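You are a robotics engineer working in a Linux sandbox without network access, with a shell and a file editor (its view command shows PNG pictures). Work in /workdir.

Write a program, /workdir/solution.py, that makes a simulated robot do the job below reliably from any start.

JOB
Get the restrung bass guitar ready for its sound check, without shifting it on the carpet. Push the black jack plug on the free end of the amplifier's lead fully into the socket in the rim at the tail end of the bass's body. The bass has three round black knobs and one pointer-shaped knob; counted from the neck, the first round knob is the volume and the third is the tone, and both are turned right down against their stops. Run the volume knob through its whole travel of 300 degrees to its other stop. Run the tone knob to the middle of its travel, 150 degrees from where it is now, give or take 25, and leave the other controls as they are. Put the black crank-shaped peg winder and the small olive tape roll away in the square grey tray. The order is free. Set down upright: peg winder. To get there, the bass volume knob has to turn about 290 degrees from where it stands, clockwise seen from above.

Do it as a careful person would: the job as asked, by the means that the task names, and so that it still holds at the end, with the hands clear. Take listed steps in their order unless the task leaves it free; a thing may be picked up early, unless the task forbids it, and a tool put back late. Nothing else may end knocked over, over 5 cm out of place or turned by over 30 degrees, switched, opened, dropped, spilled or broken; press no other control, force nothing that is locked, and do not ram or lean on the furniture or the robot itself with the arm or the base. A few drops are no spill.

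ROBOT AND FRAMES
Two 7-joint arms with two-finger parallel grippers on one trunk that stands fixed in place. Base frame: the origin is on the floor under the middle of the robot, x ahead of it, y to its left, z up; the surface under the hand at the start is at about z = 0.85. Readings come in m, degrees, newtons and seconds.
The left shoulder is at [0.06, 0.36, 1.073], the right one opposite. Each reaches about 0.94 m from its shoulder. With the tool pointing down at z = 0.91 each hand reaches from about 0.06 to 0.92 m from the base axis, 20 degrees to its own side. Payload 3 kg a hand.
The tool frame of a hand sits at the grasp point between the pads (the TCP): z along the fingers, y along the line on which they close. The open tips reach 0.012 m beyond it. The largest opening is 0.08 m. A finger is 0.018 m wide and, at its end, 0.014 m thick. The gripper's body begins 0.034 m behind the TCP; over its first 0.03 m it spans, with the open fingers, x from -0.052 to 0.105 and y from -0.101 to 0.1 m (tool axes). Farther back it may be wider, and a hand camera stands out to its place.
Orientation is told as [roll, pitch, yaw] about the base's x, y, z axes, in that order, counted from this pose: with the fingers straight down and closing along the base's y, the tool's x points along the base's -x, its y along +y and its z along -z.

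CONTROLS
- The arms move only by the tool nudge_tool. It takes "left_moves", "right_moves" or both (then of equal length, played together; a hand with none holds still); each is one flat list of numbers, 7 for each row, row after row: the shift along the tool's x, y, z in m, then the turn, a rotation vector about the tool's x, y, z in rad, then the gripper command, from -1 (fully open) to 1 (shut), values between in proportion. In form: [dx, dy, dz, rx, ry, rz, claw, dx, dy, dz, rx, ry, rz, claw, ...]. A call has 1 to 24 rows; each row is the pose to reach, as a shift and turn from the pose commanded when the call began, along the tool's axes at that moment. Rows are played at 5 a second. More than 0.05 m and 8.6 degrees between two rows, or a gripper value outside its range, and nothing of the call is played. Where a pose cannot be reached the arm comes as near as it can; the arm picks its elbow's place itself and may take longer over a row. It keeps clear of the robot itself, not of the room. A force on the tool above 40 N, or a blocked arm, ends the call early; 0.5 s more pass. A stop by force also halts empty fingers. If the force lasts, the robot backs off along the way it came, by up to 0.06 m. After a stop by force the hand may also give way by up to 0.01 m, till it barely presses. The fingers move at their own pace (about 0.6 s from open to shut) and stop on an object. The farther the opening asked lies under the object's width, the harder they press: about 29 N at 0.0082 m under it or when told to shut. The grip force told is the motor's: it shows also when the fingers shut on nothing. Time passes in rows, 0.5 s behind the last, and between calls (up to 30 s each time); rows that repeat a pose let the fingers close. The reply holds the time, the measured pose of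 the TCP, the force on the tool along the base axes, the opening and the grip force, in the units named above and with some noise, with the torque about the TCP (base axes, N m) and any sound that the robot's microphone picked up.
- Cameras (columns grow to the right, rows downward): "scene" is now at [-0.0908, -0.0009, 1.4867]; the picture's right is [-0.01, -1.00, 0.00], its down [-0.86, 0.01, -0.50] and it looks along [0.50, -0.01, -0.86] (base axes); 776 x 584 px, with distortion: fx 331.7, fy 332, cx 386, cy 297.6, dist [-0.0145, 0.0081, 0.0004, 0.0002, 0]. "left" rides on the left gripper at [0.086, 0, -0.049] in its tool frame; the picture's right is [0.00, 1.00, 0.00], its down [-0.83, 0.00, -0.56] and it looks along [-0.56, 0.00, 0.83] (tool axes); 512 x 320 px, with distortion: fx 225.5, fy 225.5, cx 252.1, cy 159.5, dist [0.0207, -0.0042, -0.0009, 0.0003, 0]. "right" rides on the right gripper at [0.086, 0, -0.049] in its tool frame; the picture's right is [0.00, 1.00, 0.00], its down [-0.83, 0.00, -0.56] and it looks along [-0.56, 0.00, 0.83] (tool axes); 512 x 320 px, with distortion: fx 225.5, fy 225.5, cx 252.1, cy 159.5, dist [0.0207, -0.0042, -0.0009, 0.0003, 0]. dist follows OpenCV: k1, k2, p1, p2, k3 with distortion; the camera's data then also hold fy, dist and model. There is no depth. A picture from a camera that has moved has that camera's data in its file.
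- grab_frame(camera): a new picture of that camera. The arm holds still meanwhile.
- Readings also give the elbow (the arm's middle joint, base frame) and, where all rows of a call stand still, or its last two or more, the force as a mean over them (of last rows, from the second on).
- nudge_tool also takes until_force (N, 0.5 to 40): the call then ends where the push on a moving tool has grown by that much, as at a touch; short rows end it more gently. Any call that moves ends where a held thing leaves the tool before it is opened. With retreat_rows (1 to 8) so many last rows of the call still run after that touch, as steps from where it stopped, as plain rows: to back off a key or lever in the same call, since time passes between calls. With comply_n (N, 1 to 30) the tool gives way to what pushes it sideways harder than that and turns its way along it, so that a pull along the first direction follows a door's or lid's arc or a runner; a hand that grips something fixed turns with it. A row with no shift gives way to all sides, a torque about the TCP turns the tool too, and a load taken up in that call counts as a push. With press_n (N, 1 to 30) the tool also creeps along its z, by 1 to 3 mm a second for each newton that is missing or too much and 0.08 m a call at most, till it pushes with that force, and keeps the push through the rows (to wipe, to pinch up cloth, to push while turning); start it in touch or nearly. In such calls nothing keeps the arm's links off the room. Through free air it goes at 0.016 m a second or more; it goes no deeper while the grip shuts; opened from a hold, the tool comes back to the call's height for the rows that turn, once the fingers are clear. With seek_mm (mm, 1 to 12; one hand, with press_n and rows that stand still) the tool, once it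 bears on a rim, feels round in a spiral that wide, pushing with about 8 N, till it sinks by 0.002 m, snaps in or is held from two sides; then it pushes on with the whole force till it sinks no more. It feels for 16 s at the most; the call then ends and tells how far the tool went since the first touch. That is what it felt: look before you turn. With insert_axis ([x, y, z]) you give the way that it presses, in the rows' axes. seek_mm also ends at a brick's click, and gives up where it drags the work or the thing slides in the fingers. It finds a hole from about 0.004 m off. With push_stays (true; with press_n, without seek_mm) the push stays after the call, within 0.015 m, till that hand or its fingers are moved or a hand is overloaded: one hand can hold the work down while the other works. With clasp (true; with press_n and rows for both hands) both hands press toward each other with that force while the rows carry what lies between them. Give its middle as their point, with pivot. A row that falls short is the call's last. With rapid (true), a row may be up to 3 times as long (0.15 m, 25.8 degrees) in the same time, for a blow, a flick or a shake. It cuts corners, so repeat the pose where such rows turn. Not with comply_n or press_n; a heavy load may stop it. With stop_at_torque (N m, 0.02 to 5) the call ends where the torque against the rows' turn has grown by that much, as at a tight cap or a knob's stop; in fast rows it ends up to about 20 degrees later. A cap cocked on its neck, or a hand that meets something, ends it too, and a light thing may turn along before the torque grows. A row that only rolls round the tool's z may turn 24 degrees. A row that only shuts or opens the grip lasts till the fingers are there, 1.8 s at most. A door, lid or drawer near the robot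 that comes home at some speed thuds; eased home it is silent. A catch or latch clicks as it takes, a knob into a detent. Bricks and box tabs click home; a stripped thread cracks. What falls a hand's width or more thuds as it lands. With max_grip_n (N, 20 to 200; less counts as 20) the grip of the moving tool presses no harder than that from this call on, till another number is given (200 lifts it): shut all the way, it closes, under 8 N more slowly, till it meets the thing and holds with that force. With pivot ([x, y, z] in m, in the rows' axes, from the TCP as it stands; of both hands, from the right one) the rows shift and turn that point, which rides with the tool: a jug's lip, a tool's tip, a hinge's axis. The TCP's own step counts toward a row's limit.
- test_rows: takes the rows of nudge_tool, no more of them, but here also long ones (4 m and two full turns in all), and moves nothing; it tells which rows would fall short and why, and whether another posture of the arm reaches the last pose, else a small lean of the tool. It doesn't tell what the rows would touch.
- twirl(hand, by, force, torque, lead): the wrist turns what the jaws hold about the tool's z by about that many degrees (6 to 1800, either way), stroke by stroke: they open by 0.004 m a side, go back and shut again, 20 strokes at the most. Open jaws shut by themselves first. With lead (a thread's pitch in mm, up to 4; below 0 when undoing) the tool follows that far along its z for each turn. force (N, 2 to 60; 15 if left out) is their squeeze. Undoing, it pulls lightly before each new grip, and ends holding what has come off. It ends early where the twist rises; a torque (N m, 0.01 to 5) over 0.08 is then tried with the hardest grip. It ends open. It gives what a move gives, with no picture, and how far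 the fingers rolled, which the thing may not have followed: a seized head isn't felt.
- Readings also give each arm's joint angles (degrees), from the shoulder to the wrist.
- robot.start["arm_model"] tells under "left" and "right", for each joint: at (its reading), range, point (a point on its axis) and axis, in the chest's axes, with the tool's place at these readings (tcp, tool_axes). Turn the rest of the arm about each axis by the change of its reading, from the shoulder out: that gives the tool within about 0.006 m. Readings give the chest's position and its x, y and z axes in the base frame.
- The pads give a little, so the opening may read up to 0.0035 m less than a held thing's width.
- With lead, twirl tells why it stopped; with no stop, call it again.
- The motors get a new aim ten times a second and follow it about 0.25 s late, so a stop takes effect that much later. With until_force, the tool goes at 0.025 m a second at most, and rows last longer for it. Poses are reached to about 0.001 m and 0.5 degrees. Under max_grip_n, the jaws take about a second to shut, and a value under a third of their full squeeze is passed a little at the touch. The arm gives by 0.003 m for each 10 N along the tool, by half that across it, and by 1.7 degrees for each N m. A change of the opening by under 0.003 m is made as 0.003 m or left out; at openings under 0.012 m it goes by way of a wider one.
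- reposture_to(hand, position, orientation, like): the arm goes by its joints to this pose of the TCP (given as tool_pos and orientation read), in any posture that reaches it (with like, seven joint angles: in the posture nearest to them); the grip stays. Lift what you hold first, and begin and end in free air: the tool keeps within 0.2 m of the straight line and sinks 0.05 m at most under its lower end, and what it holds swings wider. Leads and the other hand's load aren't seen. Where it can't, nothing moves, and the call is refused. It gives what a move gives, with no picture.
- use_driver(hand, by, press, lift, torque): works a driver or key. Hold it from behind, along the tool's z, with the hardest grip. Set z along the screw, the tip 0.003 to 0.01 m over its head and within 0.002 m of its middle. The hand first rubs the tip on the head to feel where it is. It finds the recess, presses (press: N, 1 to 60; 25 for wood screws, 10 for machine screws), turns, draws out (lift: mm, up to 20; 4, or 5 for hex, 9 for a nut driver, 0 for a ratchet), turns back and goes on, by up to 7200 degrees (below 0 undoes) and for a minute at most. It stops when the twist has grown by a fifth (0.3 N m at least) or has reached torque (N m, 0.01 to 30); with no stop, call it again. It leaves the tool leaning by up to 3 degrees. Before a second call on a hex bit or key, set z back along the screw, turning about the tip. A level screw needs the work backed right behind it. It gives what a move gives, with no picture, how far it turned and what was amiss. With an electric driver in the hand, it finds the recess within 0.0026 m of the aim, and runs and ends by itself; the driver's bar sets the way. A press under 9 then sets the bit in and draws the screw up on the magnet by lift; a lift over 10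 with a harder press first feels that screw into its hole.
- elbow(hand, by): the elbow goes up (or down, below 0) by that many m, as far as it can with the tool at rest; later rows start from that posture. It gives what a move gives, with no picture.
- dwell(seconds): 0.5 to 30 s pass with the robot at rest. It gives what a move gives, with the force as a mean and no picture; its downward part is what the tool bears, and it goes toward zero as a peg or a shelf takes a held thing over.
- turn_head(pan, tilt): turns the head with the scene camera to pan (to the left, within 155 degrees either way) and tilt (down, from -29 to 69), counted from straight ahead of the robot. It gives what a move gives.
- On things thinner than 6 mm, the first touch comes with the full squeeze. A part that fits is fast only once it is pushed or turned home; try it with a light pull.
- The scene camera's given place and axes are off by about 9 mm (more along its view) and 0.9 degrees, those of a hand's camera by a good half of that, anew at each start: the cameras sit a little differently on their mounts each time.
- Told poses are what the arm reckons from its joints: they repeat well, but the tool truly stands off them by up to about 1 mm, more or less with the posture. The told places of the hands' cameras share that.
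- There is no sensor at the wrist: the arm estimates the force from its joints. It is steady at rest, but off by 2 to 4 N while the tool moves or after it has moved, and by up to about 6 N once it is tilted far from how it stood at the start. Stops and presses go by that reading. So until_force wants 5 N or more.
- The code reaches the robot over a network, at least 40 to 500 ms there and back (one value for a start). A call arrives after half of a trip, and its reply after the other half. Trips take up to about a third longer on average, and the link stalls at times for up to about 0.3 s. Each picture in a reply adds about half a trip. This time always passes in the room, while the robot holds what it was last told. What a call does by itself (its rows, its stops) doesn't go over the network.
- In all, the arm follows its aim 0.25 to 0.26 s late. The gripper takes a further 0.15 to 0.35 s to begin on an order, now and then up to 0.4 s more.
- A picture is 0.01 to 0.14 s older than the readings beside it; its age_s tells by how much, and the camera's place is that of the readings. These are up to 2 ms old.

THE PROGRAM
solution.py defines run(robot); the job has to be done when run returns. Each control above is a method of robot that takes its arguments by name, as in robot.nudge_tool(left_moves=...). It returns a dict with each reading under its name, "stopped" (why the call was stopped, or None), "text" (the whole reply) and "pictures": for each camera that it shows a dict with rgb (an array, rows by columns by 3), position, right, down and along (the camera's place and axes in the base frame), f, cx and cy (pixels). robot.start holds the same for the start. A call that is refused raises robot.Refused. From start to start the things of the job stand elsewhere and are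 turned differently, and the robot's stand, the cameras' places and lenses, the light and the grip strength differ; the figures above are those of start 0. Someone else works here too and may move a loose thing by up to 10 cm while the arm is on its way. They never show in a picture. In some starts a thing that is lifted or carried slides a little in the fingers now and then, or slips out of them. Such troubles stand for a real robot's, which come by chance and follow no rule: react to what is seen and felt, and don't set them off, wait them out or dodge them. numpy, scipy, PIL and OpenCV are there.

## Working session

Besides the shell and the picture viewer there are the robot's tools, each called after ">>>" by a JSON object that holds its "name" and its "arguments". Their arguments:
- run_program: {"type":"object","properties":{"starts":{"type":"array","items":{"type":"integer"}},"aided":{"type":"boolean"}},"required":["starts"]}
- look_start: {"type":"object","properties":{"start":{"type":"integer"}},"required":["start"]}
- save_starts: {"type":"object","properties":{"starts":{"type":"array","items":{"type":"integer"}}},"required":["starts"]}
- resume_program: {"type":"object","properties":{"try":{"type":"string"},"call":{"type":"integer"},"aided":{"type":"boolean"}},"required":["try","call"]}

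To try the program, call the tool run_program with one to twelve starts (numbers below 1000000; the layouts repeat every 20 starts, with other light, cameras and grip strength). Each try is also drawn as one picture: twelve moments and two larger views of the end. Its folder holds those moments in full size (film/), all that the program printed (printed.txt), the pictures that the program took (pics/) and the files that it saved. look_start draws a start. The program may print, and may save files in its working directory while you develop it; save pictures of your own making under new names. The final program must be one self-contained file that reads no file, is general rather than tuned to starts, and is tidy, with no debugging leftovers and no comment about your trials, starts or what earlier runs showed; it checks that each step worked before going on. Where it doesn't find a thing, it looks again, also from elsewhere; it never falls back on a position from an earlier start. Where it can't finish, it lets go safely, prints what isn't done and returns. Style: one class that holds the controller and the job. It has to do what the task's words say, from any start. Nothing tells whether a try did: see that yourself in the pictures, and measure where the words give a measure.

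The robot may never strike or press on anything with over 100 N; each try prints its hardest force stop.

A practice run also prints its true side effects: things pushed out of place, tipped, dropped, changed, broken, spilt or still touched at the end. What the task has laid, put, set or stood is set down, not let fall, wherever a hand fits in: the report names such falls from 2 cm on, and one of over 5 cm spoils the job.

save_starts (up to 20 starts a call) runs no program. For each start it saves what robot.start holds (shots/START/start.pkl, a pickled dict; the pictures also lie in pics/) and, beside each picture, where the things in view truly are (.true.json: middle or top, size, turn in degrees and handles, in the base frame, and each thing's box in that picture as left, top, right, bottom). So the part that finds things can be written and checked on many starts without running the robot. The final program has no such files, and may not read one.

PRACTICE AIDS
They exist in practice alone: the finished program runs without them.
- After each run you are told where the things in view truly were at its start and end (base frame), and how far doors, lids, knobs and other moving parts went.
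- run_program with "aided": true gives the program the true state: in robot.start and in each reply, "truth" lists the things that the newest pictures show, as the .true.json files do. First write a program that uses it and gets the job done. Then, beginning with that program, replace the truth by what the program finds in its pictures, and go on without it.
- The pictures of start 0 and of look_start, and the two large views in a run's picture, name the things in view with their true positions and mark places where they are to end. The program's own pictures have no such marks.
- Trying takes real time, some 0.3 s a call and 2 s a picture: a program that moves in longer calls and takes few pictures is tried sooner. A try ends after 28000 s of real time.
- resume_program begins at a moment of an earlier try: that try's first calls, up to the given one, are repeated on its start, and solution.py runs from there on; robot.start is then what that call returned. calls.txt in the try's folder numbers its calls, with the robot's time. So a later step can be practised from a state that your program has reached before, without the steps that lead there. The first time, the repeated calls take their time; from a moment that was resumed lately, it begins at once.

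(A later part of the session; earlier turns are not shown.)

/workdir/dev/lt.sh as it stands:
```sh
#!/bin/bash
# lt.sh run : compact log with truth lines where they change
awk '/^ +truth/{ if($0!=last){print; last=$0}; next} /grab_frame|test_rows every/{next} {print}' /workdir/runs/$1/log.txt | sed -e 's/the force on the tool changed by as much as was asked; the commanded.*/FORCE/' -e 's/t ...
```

```bash
cd /workdir/dev; ./lt.sh 027_start103 | wc -l; ./lt.sh 027_start103 | sed -n 126,420p | grep -v '^ *truth' | cut -c1-190 | head -230
```

```text
620
#76 test_rows right hand would fall short: row 3,4 (row 3: joint 2,4 at its end (1 is at the shoulder); short by 0.026 m and 1.0 degrees; no clear posture reaches
#77 test_rows right hand would fall short: row 4,5,6,7,8 (row 4: joint 2,4 at its end (1 is at the shoulder); short by 0.007 m and 1.0 degrees; no clear postur
#78 test_rows right hand would fall short: row 4,5 (row 4: joint 2,4 at its end (1 is at the shoulder); short by 0.019 m and 3.0 degrees; no clear posture reaches
#79 test_rows right hand would fall short: row 3,4 (row 3: joint 2,4 at its end (1 is at the shoulder); short by 0.019 m and 2.0 degrees; no clear posture reaches
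#80 test_rows right hand would fall short: row 3,4 (row 3: joint 2,4 at its end (1 is at the shoulder); short by 0.017 m and 1.0 degrees; no clear posture reaches
#81 test_rows right hand would fall short: row 6,7,8 (row 6: joint 2,4 at its end (1 is at the shoulder); short by 0.01 m and 3.0 degrees; no clear posture reach
#82 r [0.0808,-0.5322,0.9487] [0.0,23.5,-39.0] F[0.8,-0.3,0.4] M0.13 gap 0.0127  right hand out of reach,approached as far as the arm can: row 4 (row 4: joint 2,4 at its end (1 is at the sho
#83 test_rows right hand would fall short: row 1,2 (row 1: joint 2,4 at its end (1 is at the shoulder); short by 0.034 m and 4.0 degrees; no clear posture reaches
#84 test_rows right hand would fall short: row 1,2,3,4,5 (row 1: joint 2,4 at its end (1 is at the shoulder); short by 0.014 m and 5.0 degrees; no clear postur
#85 test_rows right hand would fall short: row 1,2 (row 1: joint 2,4 at its end (1 is at the shoulder); short by 0.034 m and 3.0 degrees; no clear posture reaches
#86 test_rows right hand would fall short: row 1,2,3,4,5,6,7,8 (row 1: joint 2,4 at its end (1 is at the shoulder); short by 0.009 m and 4.0 degrees; no cle
#87 test_rows right hand would fall short: row 1,2,3,4,5,6,7,8,9,10 (row 1: joint 2,4 at its end (1 is at the shoulder); short by 0.009 m and 4.0 degrees;
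#88 test_rows right hand would fall short: row 1,2,3,4,5,6,7 (row 1: joint 2,4 at its end (1 is at the shoulder); short by 0.007 m and 3.0 degrees; no clear 
#89 test_rows right hand would fall short: row 1,2,3,4 (row 1: joint 2,4 at its end (1 is at the shoulder); short by 0.016 m and 5.0 degrees; no clear posture r
#90 test_rows right hand would fall short: row 1,2,3,4,5,6,7,8,9,10,11 (row 1: joint 2,4 at its end (1 is at the shoulder); short by 0.005 m and 4.0 degr
#91 r [0.0804,-0.532,0.9488] [0.2,23.8,-38.4] F[0.9,0.3,0.3] M0.15 gap 0.0127  right hand out of reach,approached as far as the arm can: row 1 (row 1: joint 2,4 at its end (1 is at the shoul
#92 r [0.081,-0.5338,0.9407] [0.3,23.9,-38.4] F[1.3,0.9,1.4] M0.21 gap 0.0127 {'until_force': 7} right hand out of reach,approached as far as the arm can: row 4 (row 4: joint 2,4 at its end 
#93 r [0.081,-0.5338,0.9407] [0.3,23.9,-38.4] F[1.3,0.9,1.5] M0.21 gap 0.0217  heard: thud,thud
#94 r [0.0923,-0.5421,0.9729] [0.3,23.8,-38.4] F[-0.1,1.9,-2.3] M0.12 gap 0.0217  
126.5 stow([winder]) -> None
#95 r [0.0383,-0.6051,0.972] [0.4,-15.1,60.0] F[0.8,1.4,1.3] M-0.04 gap 0.08  
#97 r [0.0381,-0.6051,0.9721] [-0.3,-15.0,60.0] F[0.4,1.2,0.9] M-0.02 gap 0.08  
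132.6 seek([tray]) -> True
= Thing([-0.0504,-0.5312,0.85] 90 q0.56 c8165)
132.6 seek([winder]) -> True
= Thing([0.0321,-0.6043,0.8537] 169 q0.61 c1332 LYING3 [  7. -15.])
132.6 search([winder]) -> None
#99 r [-0.0225,-0.6069,0.9604] [6.6,15.4,-99.0] F[2.1,2.6,0.1] M0.03 gap 0.08  
140.1 seek([winder]) -> False
= Thing([0.0321,-0.6043,0.8537] 169 q0.61 c1332 LYING3 [  7. -15.])
#101 r [-0.0025,-0.6164,0.9885] [-0.3,-14.9,20.0] F[1.4,1.2,0.3] M0.0 gap 0.08  
#103 r [0.0235,-0.6531,0.9938] [0.0,-0.1,80.0] F[-0.5,1.2,0.3] M0.07 gap 0.08  
149.0 seek([winder]) -> True
= Thing([-0.0667,-0.5681,0.8407] -109 q0.42 c243 LYING2 [-5.  8.])
149.0 search([winder]) -> None
149.0 still_there([winder]) -> False
= Thing([-0.0667,-0.5681,0.8407] -109 q0.42 c243 LYING2 [-5.  8.])
149.0 take([winder]) -> False
= Thing([-0.0667,-0.5681,0.8407] -109 q0.42 c243 LYING2 [-5.  8.])
149.0 stand_up() -> None
#105 r [-0.1024,-0.5684,0.9765] [0.2,-15.1,-0.1] F[1.0,-0.4,-0.2] M-0.06 gap 0.08  
#107 r [-0.0929,-0.6109,0.9805] [-0.1,-0.2,60.0] F[0.5,0.8,-0.2] M0.07 gap 0.08  
157.9 seek([tray]) -> False
= Thing([-0.0504,-0.5312,0.85] 90 q0.56 c8165)
157.9 seek([winder]) -> False
= Thing([-0.0667,-0.5681,0.8407] -109 q0.42 c243 LYING2 [-5.  8.])
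#109 r [-0.0652,-0.5682,1.0604] [-0.4,0.3,0.1] F[-1.0,0.5,-0.9] M0.1 gap 0.08  
#111 r [-0.067,-0.5686,1.0603] [0.0,0.1,-60.1] F[0.6,-0.9,-0.9] M-0.01 gap 0.08  
165.3 seek([tray]) -> False
= Thing([-0.0504,-0.5312,0.85] 90 q0.56 c8165)
165.3 seek([winder]) -> False
= Thing([-0.0667,-0.5681,0.8407] -109 q0.42 c243 LYING2 [-5.  8.])
#113 r [0.4001,-0.6584,1.1619] [0.0,9.8,0.3] F[-2.3,1.4,0.4] M0.05 gap 0.08  
#115 r [0.5192,-0.6616,1.1193] [0.3,-21.6,-0.4] F[-1.4,-0.7,0.9] M0.07 gap 0.08  
#117 r [0.55,-0.4992,1.1598] [0.2,9.7,-70.1] F[-0.2,-0.7,-0.2] M0.0 gap 0.08  
#119 r [0.5188,-0.2,1.15] [-0.4,10.0,0.0] F[-1.5,-0.2,0.1] M0.1 gap 0.08  
#121 r [0.5507,-0.45,1.1488] [-0.3,14.7,90.3] F[-1.9,1.6,0.5] M0.1 gap 0.08  
184.6 seek([winder]) -> True
= Thing([0.4821,-0.9679,0.8483] -101 q0.81 c170 LYING2 [-12.  13.])
184.6 search([winder]) -> None
#123 r [0.4954,-0.8434,0.9996] [-15.9,-18.0,-57.8] F[0.2,0.8,0.3] M0.2 gap 0.08  
#124 r [0.4891,-0.8943,0.9807] [-9.9,-23.1,-77.5] F[-1.2,0.2,0.9] M0.25 gap 0.08  right hand out of reach,approached as far as the arm can: row 3 (row 3: joint 1 at its end (1 is at the shou
194.4 seek([winder]) -> True
= Thing([0.4796,-0.9242,0.85] -90 q0.76 c190 LYING3 [0. 0.])
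194.4 still_there([winder]) -> False
= Thing([0.4796,-0.9242,0.85] -90 q0.76 c190 LYING3 [0. 0.])
194.4 take([winder]) -> False
= Thing([0.4796,-0.9242,0.85] -90 q0.76 c190 LYING3 [0. 0.])
194.4 stand_up() -> None
#126 r [0.4891,-0.8943,0.9806] [-9.9,-23.1,-77.4] F[-1.4,0.2,1.0] M0.24 gap 0.08  right hand out of reach,approached as far as the arm can: row 1 (row 1: joint 1 at its end (1 is at the shou
#128 r [0.4889,-0.8924,0.9818] [-10.3,-22.2,-74.6] F[-0.3,-0.4,0.9] M0.12 gap 0.08  right hand out of reach,approached as far as the arm can: row 1 (row 1: joint 1 at its end (1 is at the sh
198.1 seek([winder]) -> True
= Thing([0.4747,-0.945,0.8686] 88 q0.61 c683 LYING3 [4. 5.])
198.1 search([winder]) -> None
#130 r [0.4879,-0.891,0.9805] [-11.2,-21.0,-71.8] F[-1.9,-0.8,1.2] M0.25 gap 0.08  right hand out of reach,approached as far as the arm can: row 1 (row 1: joint 1 at its end (1 is at the sho
201.0 still_there([winder]) -> True
= Thing([0.4711,-0.9441,0.8686] 86 q0.61 c343 LYING3 [4. 5.])
#132 r [0.4871,-0.8901,0.9783] [-11.9,-20.0,-68.9] F[-1.5,0.0,1.9] M0.2 gap 0.0381  right hand out of reach,approached as far as the arm can: row 1 (row 1: joint 1 at its end (1 is at the sh
#134 r [0.4878,-0.889,0.9776] [-12.3,-19.5,-67.7] F[-1.6,0.0,1.7] M0.2 gap 0.0381 {'until_force': 8} right hand out of reach,approached as far as the arm can: row 1 (row 1: joint 1 at its en
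#135 r [0.4881,-0.8886,0.9756] [-12.6,-19.3,-66.5] F[-1.4,0.1,1.3] M0.24 gap 0.0381  right hand out of reach,approached as far as the arm can: row 1 (row 1: joint 1 at its end (1 is at the s
205.5 take([winder]) -> False
= Thing([0.4711,-0.9441,0.8686] 86 q0.61 c343 LYING3 [4. 5.])
205.5 stand_up() -> None
#136 r [0.4883,-0.8885,0.9757] [-12.6,-19.3,-66.5] F[-1.3,0.2,1.3] M0.24 gap 0.0797  right hand out of reach,approached as far as the arm can: row 1 (row 1: joint 1 at its end (1 is at the s
#138 r [0.4888,-0.8883,0.9759] [-12.5,-18.9,-66.1] F[-1.4,0.2,0.9] M0.29 gap 0.0797  right hand out of reach,approached as far as the arm can: row 1 (row 1: joint 1 at its end (1 is at the s
208.5 seek([winder]) -> True
= Thing([0.4711,-0.948,0.8726] 85 q0.66 c726 LYING3 [12. -0.])
208.5 search([winder]) -> None
#140 r [0.4886,-0.8884,0.9761] [-12.5,-19.0,-66.1] F[-1.6,-0.2,1.0] M0.3 gap 0.0797  right hand out of reach,approached as far as the arm can: row 1 (row 1: joint 1 at its end (1 is at the s
211.5 still_there([winder]) -> True
= Thing([0.4712,-0.9467,0.8726] 85 q0.64 c355 LYING3 [12. -0.])
#142 r [0.4886,-0.8884,0.9761] [-12.5,-19.0,-66.1] F[-1.7,-0.2,1.0] M0.31 gap 0.0254  right hand out of reach,approached as far as the arm can: row 1 (row 1: joint 1 at its end (1 is at the 
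#144 r [0.4887,-0.8885,0.976] [-12.5,-19.0,-66.1] F[-2.2,0.0,0.7] M0.3 gap 0.0254 {'until_force': 8} right hand out of reach,approached as far as the arm can: row 1 (row 1: joint 1 at its en
#145 r [0.4886,-0.8884,0.976] [-12.5,-19.0,-66.1] F[-2.1,0.0,0.8] M0.29 gap 0.0254  right hand out of reach,approached as far as the arm can: row 1 (row 1: joint 1 at its end (1 is at the sh
215.8 take([winder]) -> False
= Thing([0.4712,-0.9467,0.8726] 85 q0.64 c355 LYING3 [12. -0.])
215.8 stand_up() -> None
#146 r [0.4886,-0.8884,0.9761] [-12.5,-19.0,-66.1] F[-2.2,0.0,0.7] M0.3 gap 0.0794  right hand out of reach,approached as far as the arm can: row 1 (row 1: joint 1 at its end (1 is at the sh
#148 r [0.4885,-0.8883,0.9761] [-12.5,-19.0,-66.1] F[-2.1,0.2,1.0] M0.2 gap 0.0794  right hand out of reach,approached as far as the arm can: row 1 (row 1: joint 1 at its end (1 is at the sh
218.9 seek([winder]) -> True
= Thing([0.4714,-0.9478,0.8726] 85 q0.66 c728 LYING3 [12. -0.])
218.9 search([winder]) -> None
#150 r [0.4886,-0.8871,0.9754] [-12.0,-19.2,-66.8] F[-1.8,0.0,1.3] M0.29 gap 0.0794  right hand out of reach,approached as far as the arm can: row 1 (row 1: joint 1 at its end (1 is at the s
221.7 still_there([winder]) -> True
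= Thing([0.4714,-0.9474,0.8726] 85 q0.67 c372 LYING3 [12. -0.])
#152 r [0.4894,-0.8857,0.9734] [-11.5,-18.9,-67.7] F[-1.8,-0.4,1.7] M0.14 gap 0.0381  right hand out of reach,approached as far as the arm can: row 1 (row 1: joint 1 at its end (1 is at the 
#154 r [0.4878,-0.8841,0.9636] [-9.9,-18.9,-70.5] F[-1.2,-0.1,1.9] M0.25 gap 0.0381 {'until_force': 8} right hand out of reach,approached as far as the arm can: row 3 (row 3: joint 1 at its 
#155 r [0.4883,-0.8839,0.9611] [-9.2,-18.7,-71.6] F[-0.9,0.5,1.9] M0.24 gap 0.0381  right hand out of reach,approached as far as the arm can: row 1 (row 1: joint 1 at its end (1 is at the sh
226.7 take([winder]) -> False
= Thing([0.4714,-0.9474,0.8726] 85 q0.67 c372 LYING3 [12. -0.])
226.7 stand_up() -> None
#156 r [0.4882,-0.8838,0.9611] [-9.2,-18.7,-71.6] F[-0.9,0.5,2.0] M0.24 gap 0.08  right hand out of reach,approached as far as the arm can: row 1 (row 1: joint 1 at its end (1 is at the shou
#158 r [0.4882,-0.8838,0.9611] [-9.2,-18.7,-71.1] F[-0.7,0.4,1.7] M0.17 gap 0.08  right hand out of reach,approached as far as the arm can: row 1 (row 1: joint 1 at its end (1 is at the shou
229.8 seek([winder]) -> True
= Thing([0.4715,-0.9455,0.8726] 84 q0.66 c716 LYING3 [12. -0.])
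229.8 search([winder]) -> None
#160 r [0.4882,-0.8827,0.9614] [-11.3,-17.1,-64.0] F[-0.9,0.8,1.2] M0.11 gap 0.08  right hand out of reach,approached as far as the arm can: row 2 (row 2: joint 1 at its end (1 is at the sho
233.0 still_there([winder]) -> True
= Thing([0.4686,-0.9466,0.8726] 84 q0.67 c364 LYING3 [12. -0.])
#162 r [0.4897,-0.8823,0.9589] [-13.0,-15.4,-56.8] F[-0.4,0.4,0.7] M0.07 gap 0.0384  right hand out of reach,approached as far as the arm can: row 2 (row 2: joint 1 at its end (1 is at the s
#164 r [0.4895,-0.881,0.9565] [-14.4,-13.7,-49.7] F[-1.0,-0.2,2.1] M0.23 gap 0.0384  right hand out of reach,approached as far as the arm can: row 2 (row 2: joint 1 at its end (1 is at the s
236.3 take([winder]) -> False
= Thing([0.4686,-0.9466,0.8726] 84 q0.67 c364 LYING3 [12. -0.])
236.3 stand_up() -> None
#165 r [0.4895,-0.8807,0.9602] [-14.4,-13.7,-49.7] F[-0.7,-0.1,0.3] M0.06 gap 0.08  
#166 r [0.4896,-0.8807,0.9602] [-14.4,-13.7,-49.7] F[-0.7,0.0,0.3] M0.06 gap 0.08  right hand out of reach,approached as far as the arm can: row 1 (row 1: joint 1 at its end (1 is at the sho
#168 r [0.4896,-0.8808,0.9603] [-14.4,-13.7,-49.7] F[-0.5,0.1,0.6] M0.08 gap 0.08  right hand out of reach,approached as far as the arm can: row 1 (row 1: joint 1 at its end (1 is at the sho
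240.5 seek([winder]) -> True
= Thing([0.4755,-0.9975,0.8521] 87 q0.73 c593 LYING3 [ 7. -7.])
240.5 search([winder]) -> None
#170 r [0.4896,-0.8807,0.9601] [-14.4,-13.7,-49.2] F[-0.7,0.2,0.9] M0.1 gap 0.08  right hand out of reach,approached as far as the arm can: row 1 (row 1: joint 1 at its end (1 is at the shou
243.5 still_there([winder]) -> True
= Thing([0.4755,-0.9945,0.8521] 87 q0.70 c298 LYING3 [ 7. -7.])
#172 r [0.4895,-0.8808,0.9605] [-14.6,-12.9,-48.7] F[-0.4,0.6,1.3] M0.06 gap 0.0254  right hand out of reach,approached as far as the arm can: row 1 (row 1: joint 1 at its end (1 is at the s
#174 r [0.4895,-0.8808,0.9605] [-14.6,-13.0,-48.7] F[-0.4,0.5,1.3] M0.06 gap 0.0254 {'until_force': 8} right hand out of reach,approached as far as the arm can: row 1 (row 1: joint 1 at its 
#175 r [0.4896,-0.8808,0.9606] [-14.6,-13.0,-48.2] F[0.2,0.6,1.3] M0.08 gap 0.0254  right hand out of reach,approached as far as the arm can: row 1 (row 1: joint 1 at its end (1 is at the sh
247.9 take([winder]) -> False
= Thing([0.4755,-0.9945,0.8521] 87 q0.70 c298 LYING3 [ 7. -7.])
247.9 stand_up() -> None
#176 r [0.4895,-0.8808,0.9606] [-14.6,-13.0,-48.2] F[0.1,0.6,1.3] M0.08 gap 0.08  right hand out of reach,approached as far as the arm can: row 1 (row 1: joint 1 at its end (1 is at the shou
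#178 r [0.4895,-0.8808,0.9606] [-14.6,-13.0,-48.2] F[0.1,0.5,1.3] M0.08 gap 0.08  right hand out of reach,approached as far as the arm can: row 1 (row 1: joint 1 at its end (1 is at the shou
251.1 seek([winder]) -> True
= Thing([0.4753,-0.9963,0.8528] 87 q0.71 c600 LYING3 [ 6. -7.])
251.1 search([winder]) -> None
#180 r [0.4895,-0.8808,0.9606] [-14.6,-13.0,-48.2] F[0.1,0.6,1.3] M0.08 gap 0.08  right hand out of reach,approached as far as the arm can: row 1 (row 1: joint 1 at its end (1 is at the shou
253.9 still_there([winder]) -> True
= Thing([0.4753,-0.9963,0.8528] 87 q0.71 c298 LYING3 [ 6. -7.])
#182 r [0.4896,-0.8808,0.9602] [-14.5,-13.0,-48.2] F[-0.2,0.3,1.6] M0.08 gap 0.026  right hand out of reach,approached as far as the arm can: row 1 (row 1: joint 1 at its end (1 is at the sh
#184 r [0.4905,-0.8807,0.96] [-14.5,-13.0,-48.2] F[-0.4,0.3,1.0] M0.15 gap 0.026 {'until_force': 8} right hand out of reach,approached as far as the arm can: row 1 (row 1: joint 1 at its end
#185 r [0.4905,-0.8807,0.9601] [-14.5,-13.0,-48.2] F[-0.5,0.3,0.9] M0.15 gap 0.026  right hand out of reach,approached as far as the arm can: row 1 (row 1: joint 1 at its end (1 is at the sh
258.4 take([winder]) -> False
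= Thing([0.4753,-0.9963,0.8528] 87 q0.71 c298 LYING3 [ 6. -7.])
258.4 stand_up() -> None
#186 r [0.4905,-0.8807,0.9601] [-14.5,-13.0,-48.2] F[-0.4,0.3,0.9] M0.15 gap 0.08  right hand out of reach,approached as far as the arm can: row 1 (row 1: joint 1 at its end (1 is at the sho
#188 r [0.4915,-0.8807,0.9601] [-14.5,-13.0,-47.7] F[-0.8,0.2,1.1] M0.2 gap 0.08  right hand out of reach,approached as far as the arm can: row 1 (row 1: joint 1 at its end (1 is at the shou
261.4 seek([winder]) -> True
= Thing([0.474,-0.9502,0.8483] -91 q0.75 c572 LYING3 [-29.   6.])
261.4 search([winder]) -> None
#190 r [0.4917,-0.8806,0.9601] [-14.5,-13.7,-47.7] F[-0.5,-0.2,1.0] M0.16 gap 0.08  right hand out of reach,approached as far as the arm can: row 1 (row 1: joint 1 at its end (1 is at the sh
264.3 still_there([winder]) -> True
= Thing([0.4736,-0.9498,0.8483] -91 q0.74 c284 LYING3 [-29.   6.])
#192 r [0.4914,-0.8814,0.96] [-14.4,-13.6,-48.1] F[-0.3,0.3,1.5] M0.16 gap 0.0384  right hand out of reach,approached as far as the arm can: row 1 (row 1: joint 1 at its end (1 is at the sho
#194 r [0.4914,-0.8814,0.959] [-14.0,-14.0,-48.7] F[-0.6,0.6,2.1] M0.14 gap 0.0384  right hand out of reach,approached as far as the arm can: row 1 (row 1: joint 1 at its end (1 is at the sh
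267.8 take([winder]) -> False
= Thing([0.4736,-0.9498,0.8483] -91 q0.74 c284 LYING3 [-29.   6.])
267.8 stand_up() -> None
#195 r [0.4914,-0.8814,0.9589] [-14.0,-14.0,-48.7] F[-0.6,0.5,2.1] M0.14 gap 0.08  right hand out of reach,approached as far as the arm can: row 1 (row 1: joint 1 at its end (1 is at the sho
#197 r [0.4914,-0.8813,0.9598] [-14.5,-13.6,-48.0] F[-0.4,0.6,1.7] M0.08 gap 0.08  right hand out of reach,approached as far as the arm can: row 1 (row 1: joint 1 at its end (1 is at the sho
271.0 seek([winder]) -> True
= Thing([0.4751,-0.9381,0.8489] -92 q0.71 c598 LYING3 [-25.   9.])
271.0 search([winder]) -> None
#199 r [0.4918,-0.8817,0.9598] [-14.4,-13.7,-46.5] F[-0.5,0.8,2.0] M0.19 gap 0.08  right hand out of reach,approached as far as the arm can: row 1 (row 1: joint 1 at its end (1 is at the sho
273.8 still_there([winder]) -> True
= Thing([0.4744,-0.9392,0.8489] -92 q0.72 c303 LYING3 [-25.   9.])
#201 r [0.4926,-0.882,0.9586] [-15.0,-13.2,-44.3] F[-1.6,0.1,2.9] M0.3 gap 0.0384  right hand out of reach,approached as far as the arm can: row 1 (row 1: joint 1 at its end (1 is at the sho
#203 r [0.493,-0.8824,0.9585] [-15.4,-12.8,-43.0] F[-1.8,-0.1,2.4] M0.27 gap 0.0384 {'until_force': 8} right hand out of reach,approached as far as the arm can: row 1 (row 1: joint 1 at its 
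#204 r [0.4929,-0.8835,0.9578] [-15.4,-12.8,-41.5] F[-1.3,0.3,2.2] M0.3 gap 0.0384  right hand out of reach,approached as far as the arm can: row 1 (row 1: joint 1 at its end (1 is at the sh
278.3 take([winder]) -> False
= Thing([0.4744,-0.9392,0.8489] -92 q0.72 c303 LYING3 [-25.   9.])
278.3 stand_up() -> None
#205 r [0.4928,-0.8834,0.9604] [-15.4,-12.8,-41.0] F[-1.7,-0.1,1.4] M0.12 gap 0.08  
#206 r [0.4928,-0.8834,0.9604] [-15.4,-12.8,-41.0] F[-1.7,-0.2,1.4] M0.12 gap 0.08  right hand out of reach,approached as far as the arm can: row 1 (row 1: joint 1 at its end (1 is at the sh
#208 r [0.4931,-0.8833,0.9608] [-15.7,-12.6,-41.0] F[-1.5,-0.8,1.2] M0.17 gap 0.08  right hand out of reach,approached as far as the arm can: row 1 (row 1: joint 1 at its end (1 is at the sh
282.3 seek([winder]) -> True
= Thing([0.4752,-0.9398,0.8501] -94 q0.71 c671 LYING3 [-26.  13.])
282.3 search([winder]) -> None
#210 r [0.494,-0.8828,1.0991] [-15.7,-12.6,-41.0] F[-1.8,0.5,1.0] M0.28 gap 0.08  
#211 l [0.4199,0.2998,1.2797] [-0.1,0.0,-0.1] F[0.4,-1.2,-0.3] M0.04 gap 0.08  
#212 r [0.6743,-0.096,0.9701] [0.0,-0.2,-24.7] F[-0.7,0.6,0.2] M0.15 gap 0.08  
#214 r [0.6779,-0.096,0.9703] [0.1,-0.3,140.1] F[0.4,0.6,0.1] M0.19 gap 0.08  
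#215 r [0.6779,-0.0945,0.9692] [0.1,-0.3,154.8] F[-0.3,-0.4,0.8] M0.14 gap 0.08  
300.9 read_knobs() -> {volume:Thing([0.6732,-0.0531,0.9114] 0 q0.84 c241 line 330),boost:Thing([0.6828,-0.0961,0.908] 0 q0.88 c228 line 310),tone:Thing([0.6825,-0.139,0.9049] 0 q0.81 c226 li
#217 r [0.6831,-0.1419,0.9362] [-2.2,-3.9,116.5] F[-0.2,0.8,1.5] M0.12 gap 0.08  
#218 r [0.683,-0.1416,0.9361] [-2.1,-3.9,116.5] F[0.0,0.8,1.2] M0.12 gap 0.0347  
#219 r [0.6827,-0.1387,0.9062] [-2.1,-3.9,115.9] F[-1.3,0.0,3.1] M0.14 gap 0.0347 {'until_force': 8} 
#220 r [0.6838,-0.1383,0.9064] [-2.0,-4.0,116.0] F[2.2,3.1,2.0] M0.13 gap 0.0251 {'max_grip_n': 20} 
#221 r [0.6832,-0.1381,0.9067] [3.3,-3.3,40.8] F[3.3,2.7,3.0] M0.13 gap 0.0248  
#222 r [0.6831,-0.138,0.9066] [3.3,-3.3,40.8] F[-0.3,0.6,1.3] M0.16 gap 0.035  
#223 r [0.6824,-0.1389,0.906] [-1.9,-4.3,116.5] F[-0.1,0.7,0.1] M0.21 gap 0.035  
#224 r [0.6836,-0.1381,0.9061] [-2.1,-4.3,116.3] F[3.4,2.7,0.0] M0.19 gap 0.0257 {'max_grip_n': 20} 
#225 r [0.6834,-0.1381,0.9062] [3.4,-3.3,41.2] F[3.3,0.8,-0.2] M0.08 gap 0.0257  
#226 r [0.6834,-0.138,0.9063] [3.4,-3.2,41.2] F[-0.2,-1.0,-0.2] M0.08 gap 0.0347  
#227 r [0.6818,-0.1426,0.9354] [3.4,-3.2,41.2] F[-1.5,-0.2,-0.8] M-0.06 gap 0.0347  
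323.7 turn_knob([Thing([0.6825,-0.139,0.9049] 0 q0.81 c226 line 328)]) -> None
#228 r [0.6815,-0.1424,0.9599] [3.4,-3.2,41.2] F[-0.2,0.1,-0.4] M0.1 gap 0.0347  
#229 r [0.6739,-0.0555,0.9429] [-3.2,-3.0,139.9] F[-0.8,-0.4,2.4] M0.15 gap 0.0347  
#230 r [0.6738,-0.0553,0.9427] [-3.2,-3.0,139.8] F[-0.6,-0.5,2.1] M0.16 gap 0.0347  
#231 r [0.6734,-0.0536,0.9124] [-3.2,-3.0,140.3] F[-0.9,0.2,1.0] M0.24 gap 0.0347 {'until_force': 8} 
#232 r [0.6742,-0.0522,0.9132] [-3.7,-2.7,140.2] F[2.0,2.5,1.7] M0.06 gap 0.0251 {'max_grip_n': 20} 
#233 r [0.6742,-0.0522,0.9133] [1.4,-4.5,70.1] F[4.1,1.7,2.5] M0.02 gap 0.0251  
#234 r [0.6741,-0.0521,0.9132] [1.4,-4.5,70.2] F[-0.2,0.0,1.4] M0.05 gap 0.0353  
#235 r [0.6737,-0.0529,0.9124] [-3.6,-2.9,140.8] F[0.2,0.1,1.6] M0.05 gap 0.0353  
#236 r [0.6741,-0.0521,0.9122] [-3.7,-2.9,140.5] F[3.7,2.4,1.2] M0.04 gap 0.0248 {'max_grip_n': 20} 
#237 r [0.6741,-0.0526,0.9127] [1.5,-4.4,69.9] F[3.5,1.3,0.8] M0.0 gap 0.0239  
#238 r [0.6729,-0.0527,0.913] [1.5,-4.4,69.9] F[0.0,0.5,0.9] M0.06 gap 0.0347  
#239 r [0.673,-0.0534,0.9124] [-3.4,-3.1,140.6] F[0.2,1.4,-0.8] M0.14 gap 0.0347  
#240 r [0.6738,-0.0518,0.9126] [-3.6,-3.0,140.8] F[4.1,5.0,-1.0] M0.19 gap 0.0257 {'max_grip_n': 20} 
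#241 r [0.6741,-0.0516,0.913] [1.5,-4.7,69.8] F[2.4,3.6,1.3] M0.09 gap 0.0257  
#242 r [0.6741,-0.0516,0.9129] [1.5,-4.7,69.8] F[-1.1,0.0,-0.1] M0.1 gap 0.0347  
#243 r [0.6731,-0.053,0.9119] [-3.6,-2.9,140.9] F[-0.6,0.6,0.7] M0.04 gap 0.0347  
#244 r [0.6733,-0.0515,0.9127] [-3.8,-2.9,140.4] F[0.4,4.2,0.6] M0.08 gap 0.0239 {'max_grip_n': 20} 
#245 r [0.6747,-0.0513,0.913] [1.5,-4.6,70.1] F[3.9,4.6,1.5] M0.12 gap 0.0239  
#246 r [0.6747,-0.0512,0.913] [1.5,-4.6,70.1] F[-0.8,0.3,0.3] M0.11 gap 0.0347  
#247 r [0.6728,-0.0528,0.9123] [-3.5,-2.6,140.8] F[-0.9,0.4,0.7] M0.08 gap 0.0347  
#248 r [0.6737,-0.0516,0.9125] [-3.6,-2.6,140.5] F[3.3,2.8,0.6] M0.12 gap 0.0257 {'max_grip_n': 20} 
#249 r [0.6739,-0.0517,0.9134] [-2.1,-4.3,113.7] F[2.1,3.6,-0.4] M0.07 gap 0.0254 {'stop_at_torque': 0.25} 
#250 r [0.6739,-0.0517,0.9134] [-2.1,-4.3,113.7] F[-0.7,-0.3,-0.9] M0.08 gap 0.0344  
#251 r [0.6727,-0.0565,0.9413] [-2.2,-4.3,113.7] F[-0.3,1.2,-0.1] M-0.01 gap 0.0344  
374.5 turn_knob([Thing([0.6732,-0.0531,0.9114] 0 q0.84 c241 line 330)]) -> None
#252 r [0.6724,-0.0571,0.9599] [-1.6,-4.0,113.6] F[-0.9,-0.9,1.2] M0.05 gap 0.0797  
```

```bash
cd /workdir/dev; W=150 ./lt.sh 027_start103 | awk '/^#256 /{p=1} p' | grep -v -E '^(truth|= )' | grep -v -E "seek|still_there" | head -75
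```

```text
#256 r [0.6782,-0.0969,0.9693] [-0.6,0.2,155.6] F[-0.7,1.2,1.0] M0.13 gap 0.0797  
388.1 read_knobs() -> {volume:Thing([0.6731,-0.0533,0.911] 0 q0.80 c242 line 30),boost:Thing([0.6826,-0.0965,0.9078] 0 q0.88 c231 line 310),tone:Thing
#258 r [0.5954,-0.3513,0.9614] [0.4,0.3,89.7] F[0.2,1.1,0.0] M0.02 gap 0.0797  
#260 r [0.5963,-0.3503,0.9603] [0.2,-0.1,-68.5] F[-0.3,0.7,1.2] M0.08 gap 0.0797  
#261 r [0.5968,-0.3502,0.9604] [0.3,0.2,-90.1] F[1.0,0.2,1.2] M0.12 gap 0.0797  
#263 r [0.6968,-0.2595,0.9586] [3.5,-0.4,68.6] F[-1.2,-0.2,0.7] M0.14 gap 0.0797  
#264 r [0.7467,-0.2128,0.9274] [0.0,-5.2,147.7] F[0.0,0.6,1.4] M0.04 gap 0.0797  
#266 r [0.7285,-0.228,0.9123] [0.0,-11.7,107.2] F[0.2,1.0,1.6] M0.1 gap 0.0797  
411.4 find_socket() -> [[0.7176,-0.1949,0.868],arr]
#268 r [0.7281,-0.2283,0.9604] [0.0,-11.7,107.4] F[0.2,0.7,-0.1] M0.08 gap 0.0797  
#269 r [0.5857,-0.3523,0.9597] [0.3,-0.1,-0.4] F[0.6,0.8,0.9] M0.01 gap 0.0797  
#271 r [0.5829,-0.3518,0.8838] [0.1,0.1,-0.2] F[-1.3,0.8,0.6] M0.14 gap 0.0518  
#273 r [0.5828,-0.3522,0.8639] [-0.3,0.1,-0.2] F[0.3,0.8,1.5] M0.11 gap 0.0279 {'until_force': 8} 
#274 r [0.5828,-0.352,0.8639] [-0.3,0.1,-0.6] F[0.2,0.9,1.5] M0.11 gap 0.0112 {'max_grip_n': 200} 
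423.5 take([plug]) -> True
423.5 take_plug() -> [-0.0431,0.0,0.0077]
#275 r [0.7512,-0.2382,0.8722] [0.0,-3.2,127.6] F[0.4,-0.3,1.1] M0.08 gap 0.0112  
#276 r [0.7296,-0.2103,0.874] [-0.1,-3.2,127.6] F[0.5,0.1,0.7] M0.11 gap 0.0109 {'until_force': 8} 
432.0 insert() -> True
#277 l [0.4895,-0.0074,1.0503] [0.0,0.1,-67.4] F[-0.9,-0.6,-0.2] M-0.03 gap 0.0  left hand out of reach,approached as far as the arm can: row 11 (row 
435.0 hold_bass() -> False
#278 l [0.4196,0.3,1.2804] [-0.3,-0.2,0.1] F[-0.9,-2.4,-2.1] M0.1 gap 0.0  
437.8 push_home() -> False
#279 r [0.5949,-0.3463,0.8821] [0.6,0.4,7.0] F[-0.2,-0.1,0.0] M0.12 gap 0.0112  
#280 r [0.5849,-0.3518,0.8831] [0.2,-0.1,-0.3] F[0.4,-0.5,1.0] M0.11 gap 0.0112  
#281 r [0.585,-0.3516,0.8644] [0.2,-0.1,-0.3] F[-0.2,-0.1,2.4] M0.1 gap 0.0112 {'until_force': 7} stopped in row 7 (right hand): FORCE
#282 r [0.585,-0.3516,0.8644] [0.3,-0.1,-0.3] F[-0.2,-0.1,2.0] M0.09 gap 0.0201  
#283 r [0.5843,-0.352,0.8991] [0.2,-0.1,-0.3] F[-0.7,0.4,-1.0] M-0.04 gap 0.0201  
450.5 lay_plug_down() -> None
#284 r [0.5852,-0.3523,0.9601] [0.2,0.2,-0.3] F[-0.4,0.1,-0.8] M0.08 gap 0.08  
#285 r [0.5848,-0.3508,0.96] [-0.1,-0.2,89.9] F[-0.4,0.6,0.4] M0.07 gap 0.08  
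#287 r [0.5851,-0.3517,0.9602] [0.0,-0.2,-69.1] F[0.3,0.8,0.1] M0.07 gap 0.08  
#288 r [0.5853,-0.352,0.9605] [0.1,-0.3,-90.7] F[-0.1,0.8,0.0] M0.15 gap 0.08  
#290 r [0.6926,-0.2588,0.9601] [3.3,-0.4,68.3] F[-0.1,0.0,0.0] M0.19 gap 0.08  
#291 r [0.7464,-0.2134,0.9274] [-0.1,-5.0,147.5] F[0.5,0.8,0.4] M0.08 gap 0.08  
#293 r [0.7287,-0.2272,0.913] [0.1,-12.3,107.6] F[1.4,0.3,1.7] M0.17 gap 0.08  
475.3 find_socket() -> [[0.7174,-0.1948,0.868],arr]
#295 r [0.7282,-0.2263,0.9601] [0.1,-12.2,107.7] F[0.4,0.7,0.2] M0.15 gap 0.08  
#296 r [0.5874,-0.3535,0.9605] [0.0,-0.1,2.5] F[0.7,0.7,0.1] M0.07 gap 0.08  
#298 r [0.5852,-0.3542,0.8832] [-0.4,0.1,2.1] F[-1.1,0.2,1.3] M0.16 gap 0.0276  
#300 r [0.5864,-0.3529,0.8639] [0.1,0.1,2.6] F[0.3,0.2,2.1] M0.17 gap 0.0276 {'until_force': 8} 
#301 r [0.5866,-0.3529,0.864] [0.1,0.1,2.7] F[0.4,0.2,1.9] M0.19 gap 0.0112 {'max_grip_n': 200} 
486.5 take([plug]) -> True
486.5 take_plug() -> [-0.0423,0.0,0.0078]
#302 r [0.6107,-0.3391,0.8837] [0.5,0.3,20.2] F[-1.6,-0.7,-0.3] M0.16 gap 0.0  stopped in row 5 (right hand): the held thing left the tool; the comman
488.1 insert() -> False
#303 r [0.6105,-0.3391,0.8837] [0.5,0.3,20.1] F[-1.4,-0.6,-0.4] M0.15 gap 0.0099  
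#304 r [0.6112,-0.3389,0.9187] [0.5,0.2,20.2] F[-1.4,0.4,-1.1] M0.06 gap 0.0099  
490.7 lay_plug_down() -> None
#305 r [0.6109,-0.339,0.9602] [0.7,0.5,20.1] F[0.1,-0.1,-1.2] M0.07 gap 0.0794  
#306 r [0.6109,-0.3389,0.9599] [0.0,0.2,110.6] F[-0.9,0.2,0.6] M0.13 gap 0.0794  
#308 r [0.611,-0.3395,0.96] [0.1,0.0,-48.6] F[-0.8,-0.9,-0.1] M0.04 gap 0.0794  
#309 r [0.6107,-0.3392,0.9597] [0.1,-0.2,-70.2] F[0.1,-0.6,0.2] M0.17 gap 0.0794  
#311 r [0.7109,-0.2474,0.9598] [3.0,-2.2,89.8] F[-0.8,0.6,0.9] M0.07 gap 0.0794  
#312 r [0.7475,-0.2131,0.9296] [-0.1,-4.8,147.8] F[-1.2,0.2,0.2] M0.11 gap 0.0794  
#314 r [0.7279,-0.2269,0.9119] [0.0,-12.3,107.4] F[0.3,1.1,1.0] M0.15 gap 0.0794  
515.2 find_socket() -> [[0.7172,-0.1949,0.868],arr]
#316 r [0.7275,-0.2277,0.96] [0.0,-12.2,107.5] F[0.5,0.3,-0.3] M0.03 gap 0.0794  
#317 r [0.6042,-0.3483,0.9608] [0.3,0.2,11.2] F[-0.6,0.9,0.5] M0.08 gap 0.0794  
#319 r [0.6052,-0.3496,0.8832] [0.0,-0.1,11.3] F[-0.4,0.5,0.4] M0.26 gap 0.0282  
#321 r [0.6042,-0.3478,0.8638] [0.0,-0.1,11.3] F[-0.6,0.5,1.0] M0.19 gap 0.0282 {'until_force': 8} 
#322 r [0.6042,-0.3477,0.8639] [0.0,-0.1,11.4] F[-0.4,0.5,1.0] M0.18 gap 0.0112 {'max_grip_n': 200} 
526.7 take([plug]) -> True
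526.7 take_plug() -> [-0.0428,0.0,0.0077]
#323 r [0.7507,-0.2388,0.872] [0.2,-3.3,127.7] F[0.7,0.5,0.2] M0.11 gap 0.0112  
#324 r [0.7286,-0.2093,0.8743] [0.3,-3.3,127.6] F[0.0,-1.5,0.0] M0.07 gap 0.0112 {'until_force': 8} 
534.2 insert() -> True
#325 l [0.4902,-0.0115,1.0492] [0.0,0.0,-68.1] F[-0.3,-0.4,-1.5] M-0.03 gap 0.0  left hand out of reach,approached as far as the arm can: row 11 (row 
537.2 hold_bass() -> False
#326 l [0.419,0.3007,1.28] [-0.2,0.0,-0.1] F[0.6,-1.4,-2.2] M-0.01 gap 0.0  
540.0 push_home() -> False
#327 r [0.5938,-0.3463,0.8809] [-0.2,0.2,6.6] F[0.2,0.8,-0.2] M0.08 gap 0.0112  
#328 r [0.5844,-0.3524,0.881] [-0.1,0.1,-0.5] F[0.4,0.9,-0.1] M0.13 gap 0.0112  
#329 r [0.5845,-0.3517,0.8636] [-0.1,0.1,-0.4] F[-0.6,-0.2,1.0] M0.2 gap 0.0112 {'until_force': 7} 
#330 r [0.5844,-0.3516,0.8636] [-0.1,0.1,-0.4] F[-0.7,0.1,1.2] M0.19 gap 0.0201  
```

```bash
cd /workdir; grep -h "left hand out of reach" runs/027_start103/log.txt | cut -c1-600 | head -3; echo; grep -l "left hand out of reach" runs/*/log.txt | tr '\n' ' '; echo; grep -h -A3 "left hand out of reach" runs/027_start10[578]/log.txt | cut -c1-400 | head; cat runs/027_start103/calls.txt | sed -n '1,3p;211,212p;276,279p' | cut -c1-400
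```

```text
   #277 l [0.4895, -0.0074, 1.0503] [0.0, 0.1, -67.4] F[-0.9, -0.6, -0.2] M-0.03 gap 0.0  left hand out of reach, approached as far as the arm can: row 11 (row 11: the arm would meet the other arm; short by 0.034 m and 6.0 degrees)
   #325 l [0.4902, -0.0115, 1.0492] [0.0, 0.0, -68.1] F[-0.3, -0.4, -1.5] M-0.03 gap 0.0  left hand out of reach, approached as far as the arm can: row 11 (row 11: the arm would meet the other arm; short by 0.03 m and 5.0 degrees)
   #352 l [0.4902, -0.0139, 1.0471] [0.1, 0.1, -68.7] F[-0.5, -0.7, -1.3] M-0.06 gap 0.0  left hand out of reach, approached as far as the arm can: row 11 (row 11: the arm would meet the other arm; short by 0.026 m and 5.0 degrees)

runs/010_start40/log.txt runs/011_start58/log.txt runs/013_start42/log.txt runs/013_start43/log.txt runs/013_start44/log.txt runs/013_start45/log.txt runs/013_start46/log.txt runs/022_start56/log.txt runs/027_start103/log.txt 
1 2.5 s nudge_tool
2 4.3 s nudge_tool
3 4.6 s grab_frame
211 287.3 s nudge_tool
212 293.2 s nudge_tool
276 432.0 s nudge_tool
277 435.0 s nudge_tool
278 437.8 s nudge_tool
279 443.2 s nudge_tool
```

```bash
cd /workdir/dev; W=170 ./lt.sh 027_start107 | sed -n 1,95p | grep -v -E "^(= )" 
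```

```text
#1 l [0.4195,0.3004,1.28] [-0.1,0.0,0.0] F[0.6,1.0,2.3] M0.05 gap 0.0799  
#2 r [0.3995,-0.6599,1.1603] [0.1,9.9,0.1] F[-0.5,0.3,0.6] M-0.04 gap 0.0799  
truth jack [0.633,-0.4,0.856] -90.0 90; peg [0.526,-0.46,0.887] -123.0 0; tape [0.786,-0.748,0.859] 141.0 0; grey [0.5,-0.775,0.862] -170.0 0
#4 r [0.5202,-0.6596,1.1207] [-0.4,-21.6,0.2] F[-0.7,-1.3,0.6] M0.06 gap 0.0799  
#6 r [0.5508,-0.5005,1.1598] [0.2,10.0,-70.3] F[-0.3,-0.7,-0.4] M0.01 gap 0.0799  
#8 r [0.519,-0.2003,1.151] [-0.1,10.0,0.4] F[0.2,-1.8,0.2] M-0.05 gap 0.0799  
truth jack [0.633,-0.4,0.856] -90.0 90; peg [0.526,-0.46,0.887] -123.0 0; tape [0.786,-0.748,0.859] 141.0 0
#10 r [0.5487,-0.4502,1.149] [-0.2,14.6,89.8] F[-0.1,-0.4,1.1] M-0.02 gap 0.0799  
19.9 seek([amplifier]) -> True
19.9 seek([bass]) -> True
19.9 seek([plug]) -> True
19.9 seek([tray]) -> True
19.9 seek([tape]) -> True
19.9 seek([winder]) -> True
19.9 grasps([tape]) -> [Plan({'cost': 1.762,'pitch': -15,'yaw': 330.0})]
19.9 grasps([winder]) -> [Plan({'cost': 0.044,'pitch': 0,'yaw': -32.615})]
#13 r [0.7792,-0.744,0.9612] [-0.1,-14.7,-30.2] F[0.2,-0.3,1.1] M-0.07 gap 0.0799  
31.4 still_there([tape]) -> True
#15 r [0.7818,-0.744,0.8897] [0.1,-15.2,-30.0] F[0.0,-1.9,0.5] M0.06 gap 0.0429  
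#17 r [0.7854,-0.7457,0.8671] [0.1,-15.2,-30.0] F[-0.1,2.6,1.5] M-0.17 gap 0.0429 {'until_force': 8} 
#18 r [0.7857,-0.7463,0.8671] [0.1,-15.2,-30.0] F[0.4,1.8,0.7] M-0.14 gap 0.0264 {'max_grip_n': 20} 
38.7 take([tape]) -> True
#19 r [0.7856,-0.7459,0.9042] [0.1,-15.2,-30.0] F[0.4,-2.2,-0.7] M0.04 gap 0.0264  
#21 r [0.507,-0.7779,0.9072] [-0.4,-15.0,-35.1] F[0.0,-0.5,0.6] M-0.05 gap 0.0261  
truth jack [0.633,-0.4,0.856] -90.0 90; peg [0.526,-0.46,0.887] -123.0 0; tape [0.508,-0.778,0.895] 137.0 1; grey [0.5,-0.775,0.862] -170.0 0
44.4 still_there([tray]) -> True
#23 r [0.5062,-0.7787,0.8849] [0.3,-15.0,-35.3] F[0.5,0.8,1.0] M0.05 gap 0.0261  
#24 r [0.507,-0.7783,0.8773] [0.3,-15.0,-35.3] F[1.4,0.2,1.8] M0.08 gap 0.0261 {'until_force': 7} stopped in row 4 (right hand): FORCE
#25 r [0.5069,-0.7783,0.8773] [-0.1,-15.3,-35.2] F[1.3,0.2,0.9] M0.02 gap 0.0353  
#26 r [0.4994,-0.7732,0.9108] [-0.1,-15.3,-35.2] F[-0.6,0.0,0.3] M0.06 gap 0.0353  
51.4 stow([tape]) -> None
#27 r [0.4995,-0.7732,0.9605] [-0.2,-14.9,-35.2] F[0.3,-0.5,1.0] M0.04 gap 0.0795  
#28 r [0.5073,-0.7786,0.9943] [-0.1,-0.2,-40.2] F[0.3,-0.6,1.0] M-0.01 gap 0.0795  
truth jack [0.633,-0.4,0.856] -90.0 90; peg [0.526,-0.46,0.887] -123.0 0; tape [0.507,-0.779,0.863] 137.0 0; grey [0.5,-0.775,0.862] -170.0 0
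#30 r [0.5073,-0.7784,0.9934] [0.3,-0.2,20.1] F[-0.8,0.1,0.2] M0.03 gap 0.0795  
58.1 seek([tray]) -> True
58.1 seek([tape]) -> True
58.1 search([tape]) -> None
58.1 grasps([winder]) -> [Plan({'cost': 0.496,'pitch': 0,'yaw': -32.615})]
#33 r [0.5198,-0.4712,0.9638] [0.0,-0.2,-32.8] F[0.2,0.6,-0.8] M0.02 gap 0.0795  
62.1 still_there([winder]) -> True
#35 r [0.5177,-0.4712,0.9446] [-0.1,0.4,-32.5] F[0.1,0.0,0.2] M-0.06 gap 0.0597  
#37 r [0.5192,-0.4713,0.9096] [0.2,0.1,-32.5] F[0.5,-0.1,0.2] M-0.06 gap 0.0287 {'until_force': 8} 
#38 r [0.5192,-0.4713,0.9097] [0.2,0.0,-32.5] F[0.5,-0.1,0.2] M-0.05 gap 0.0132 {'max_grip_n': 200} 
68.8 take([winder]) -> True
#39 r [0.5191,-0.4713,0.9469] [0.2,0.0,-32.5] F[-0.5,-1.2,-0.6] M-0.03 gap 0.0132  
#41 r [0.4734,-0.7967,0.9498] [-0.5,0.0,-5.4] F[1.0,-0.9,2.2] M-0.02 gap 0.0132  
truth jack [0.633,-0.4,0.856] -90.0 90; peg [0.476,-0.782,0.927] -96.0 0; tape [0.507,-0.779,0.863] 137.0 0; grey [0.5,-0.775,0.862] -170.0 0
74.9 still_there([tray]) -> True
#43 r [0.4765,-0.7959,0.9274] [0.1,0.0,-5.5] F[-0.3,-1.0,0.0] M-0.04 gap 0.0132  
#44 r [0.4765,-0.7962,0.9138] [0.1,0.0,-5.4] F[-0.4,-0.9,0.9] M-0.01 gap 0.0132 {'until_force': 7} stopped in row 5 (right hand): FORCE
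#45 r [0.4765,-0.7962,0.9138] [0.1,0.0,-5.5] F[-0.4,-1.0,0.4] M0.0 gap 0.0224  
#46 r [0.4768,-0.7962,0.9489] [0.1,0.0,-5.5] F[0.1,-1.0,0.3] M0.01 gap 0.0224  
82.6 stow([winder]) -> None
#47 r [0.4766,-0.7963,0.9596] [0.0,0.0,-5.4] F[0.0,-0.2,1.3] M-0.05 gap 0.0799  
#48 r [0.4757,-0.7964,0.9942] [0.1,0.1,0.0] F[-0.3,-0.4,-0.8] M0.01 gap 0.0799  
truth jack [0.633,-0.4,0.856] -90.0 90; peg [0.478,-0.78,0.891] -96.0 0; tape [0.507,-0.779,0.863] 137.0 0; grey [0.5,-0.775,0.862] -170.0 0
#50 r [0.4771,-0.796,0.9939] [-0.1,-0.2,60.2] F[-0.3,-0.6,0.4] M-0.07 gap 0.0799  
88.6 seek([tray]) -> True
88.6 seek([winder]) -> True
88.6 search([winder]) -> None
#52 r [0.7298,-0.1432,0.9702] [-0.4,0.2,-24.3] F[-0.4,0.2,1.4] M0.03 gap 0.0799  
truth jack [0.633,-0.4,0.856] -90.0 90; peg [0.478,-0.78,0.891] -96.0 0; tape [0.507,-0.779,0.863] 137.0 0
#54 r [0.7306,-0.1429,0.9692] [-0.3,0.2,134.5] F[-0.5,-1.8,0.6] M0.03 gap 0.0799  
#55 r [0.7305,-0.1437,0.9696] [-0.3,0.4,156.2] F[0.3,-0.9,-0.2] M-0.08 gap 0.0799  
102.5 read_knobs() -> {volume:Thing([0.725,-0.101,0.912] 0 q0.82 c263 line 330),boost:Thing([0.7348,-0.144,0.9085] 0 q0.87 c247 line 310),tone:Thing([0.7347,-0.1867,0.905
#57 r [0.735,-0.1884,0.9367] [-1.7,-4.2,116.3] F[0.7,-1.8,-0.7] M0.02 gap 0.0799  
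#58 r [0.7347,-0.1883,0.9362] [-1.7,-4.2,116.4] F[0.6,-2.0,-1.3] M0.02 gap 0.0343  
#59 r [0.7351,-0.1872,0.907] [-2.1,-4.0,116.4] F[-1.4,-0.5,0.5] M-0.02 gap 0.0343 {'until_force': 8} 
#60 r [0.7335,-0.188,0.907] [-2.0,-3.8,116.4] F[-4.1,-2.7,2.4] M-0.06 gap 0.0248 {'max_grip_n': 20} 
#61 r [0.7339,-0.1882,0.907] [3.3,-2.9,41.3] F[-2.7,-3.3,0.7] M0.03 gap 0.0248  
#62 r [0.7348,-0.1869,0.9069] [3.3,-2.9,41.3] F[-1.1,-1.9,0.9] M0.06 gap 0.0347  
#63 r [0.7345,-0.1868,0.9069] [-2.4,-4.2,116.6] F[0.2,1.0,2.4] M-0.07 gap 0.0347  
#64 r [0.7333,-0.1877,0.907] [-2.0,-4.3,116.2] F[-8.3,-1.9,4.5] M-0.05 gap 0.0254 {'max_grip_n': 20} 
#65 r [0.7343,-0.188,0.9071] [3.3,-2.9,41.1] F[-3.5,-3.7,0.8] M-0.04 gap 0.0254  
#66 r [0.7343,-0.1881,0.907] [3.3,-2.9,41.1] F[0.2,-1.2,-0.3] M-0.02 gap 0.0343  
#67 r [0.7351,-0.1881,0.9365] [3.3,-2.9,41.1] F[0.1,-1.4,-0.5] M-0.11 gap 0.0343  
126.0 turn_knob([Thing([0.7347,-0.1867,0.9058] 0 q0.79 c244 line 328)]) -> None
#68 r [0.735,-0.188,0.9599] [3.3,-2.9,41.1] F[1.3,-2.2,0.2] M0.0 gap 0.0343  
```

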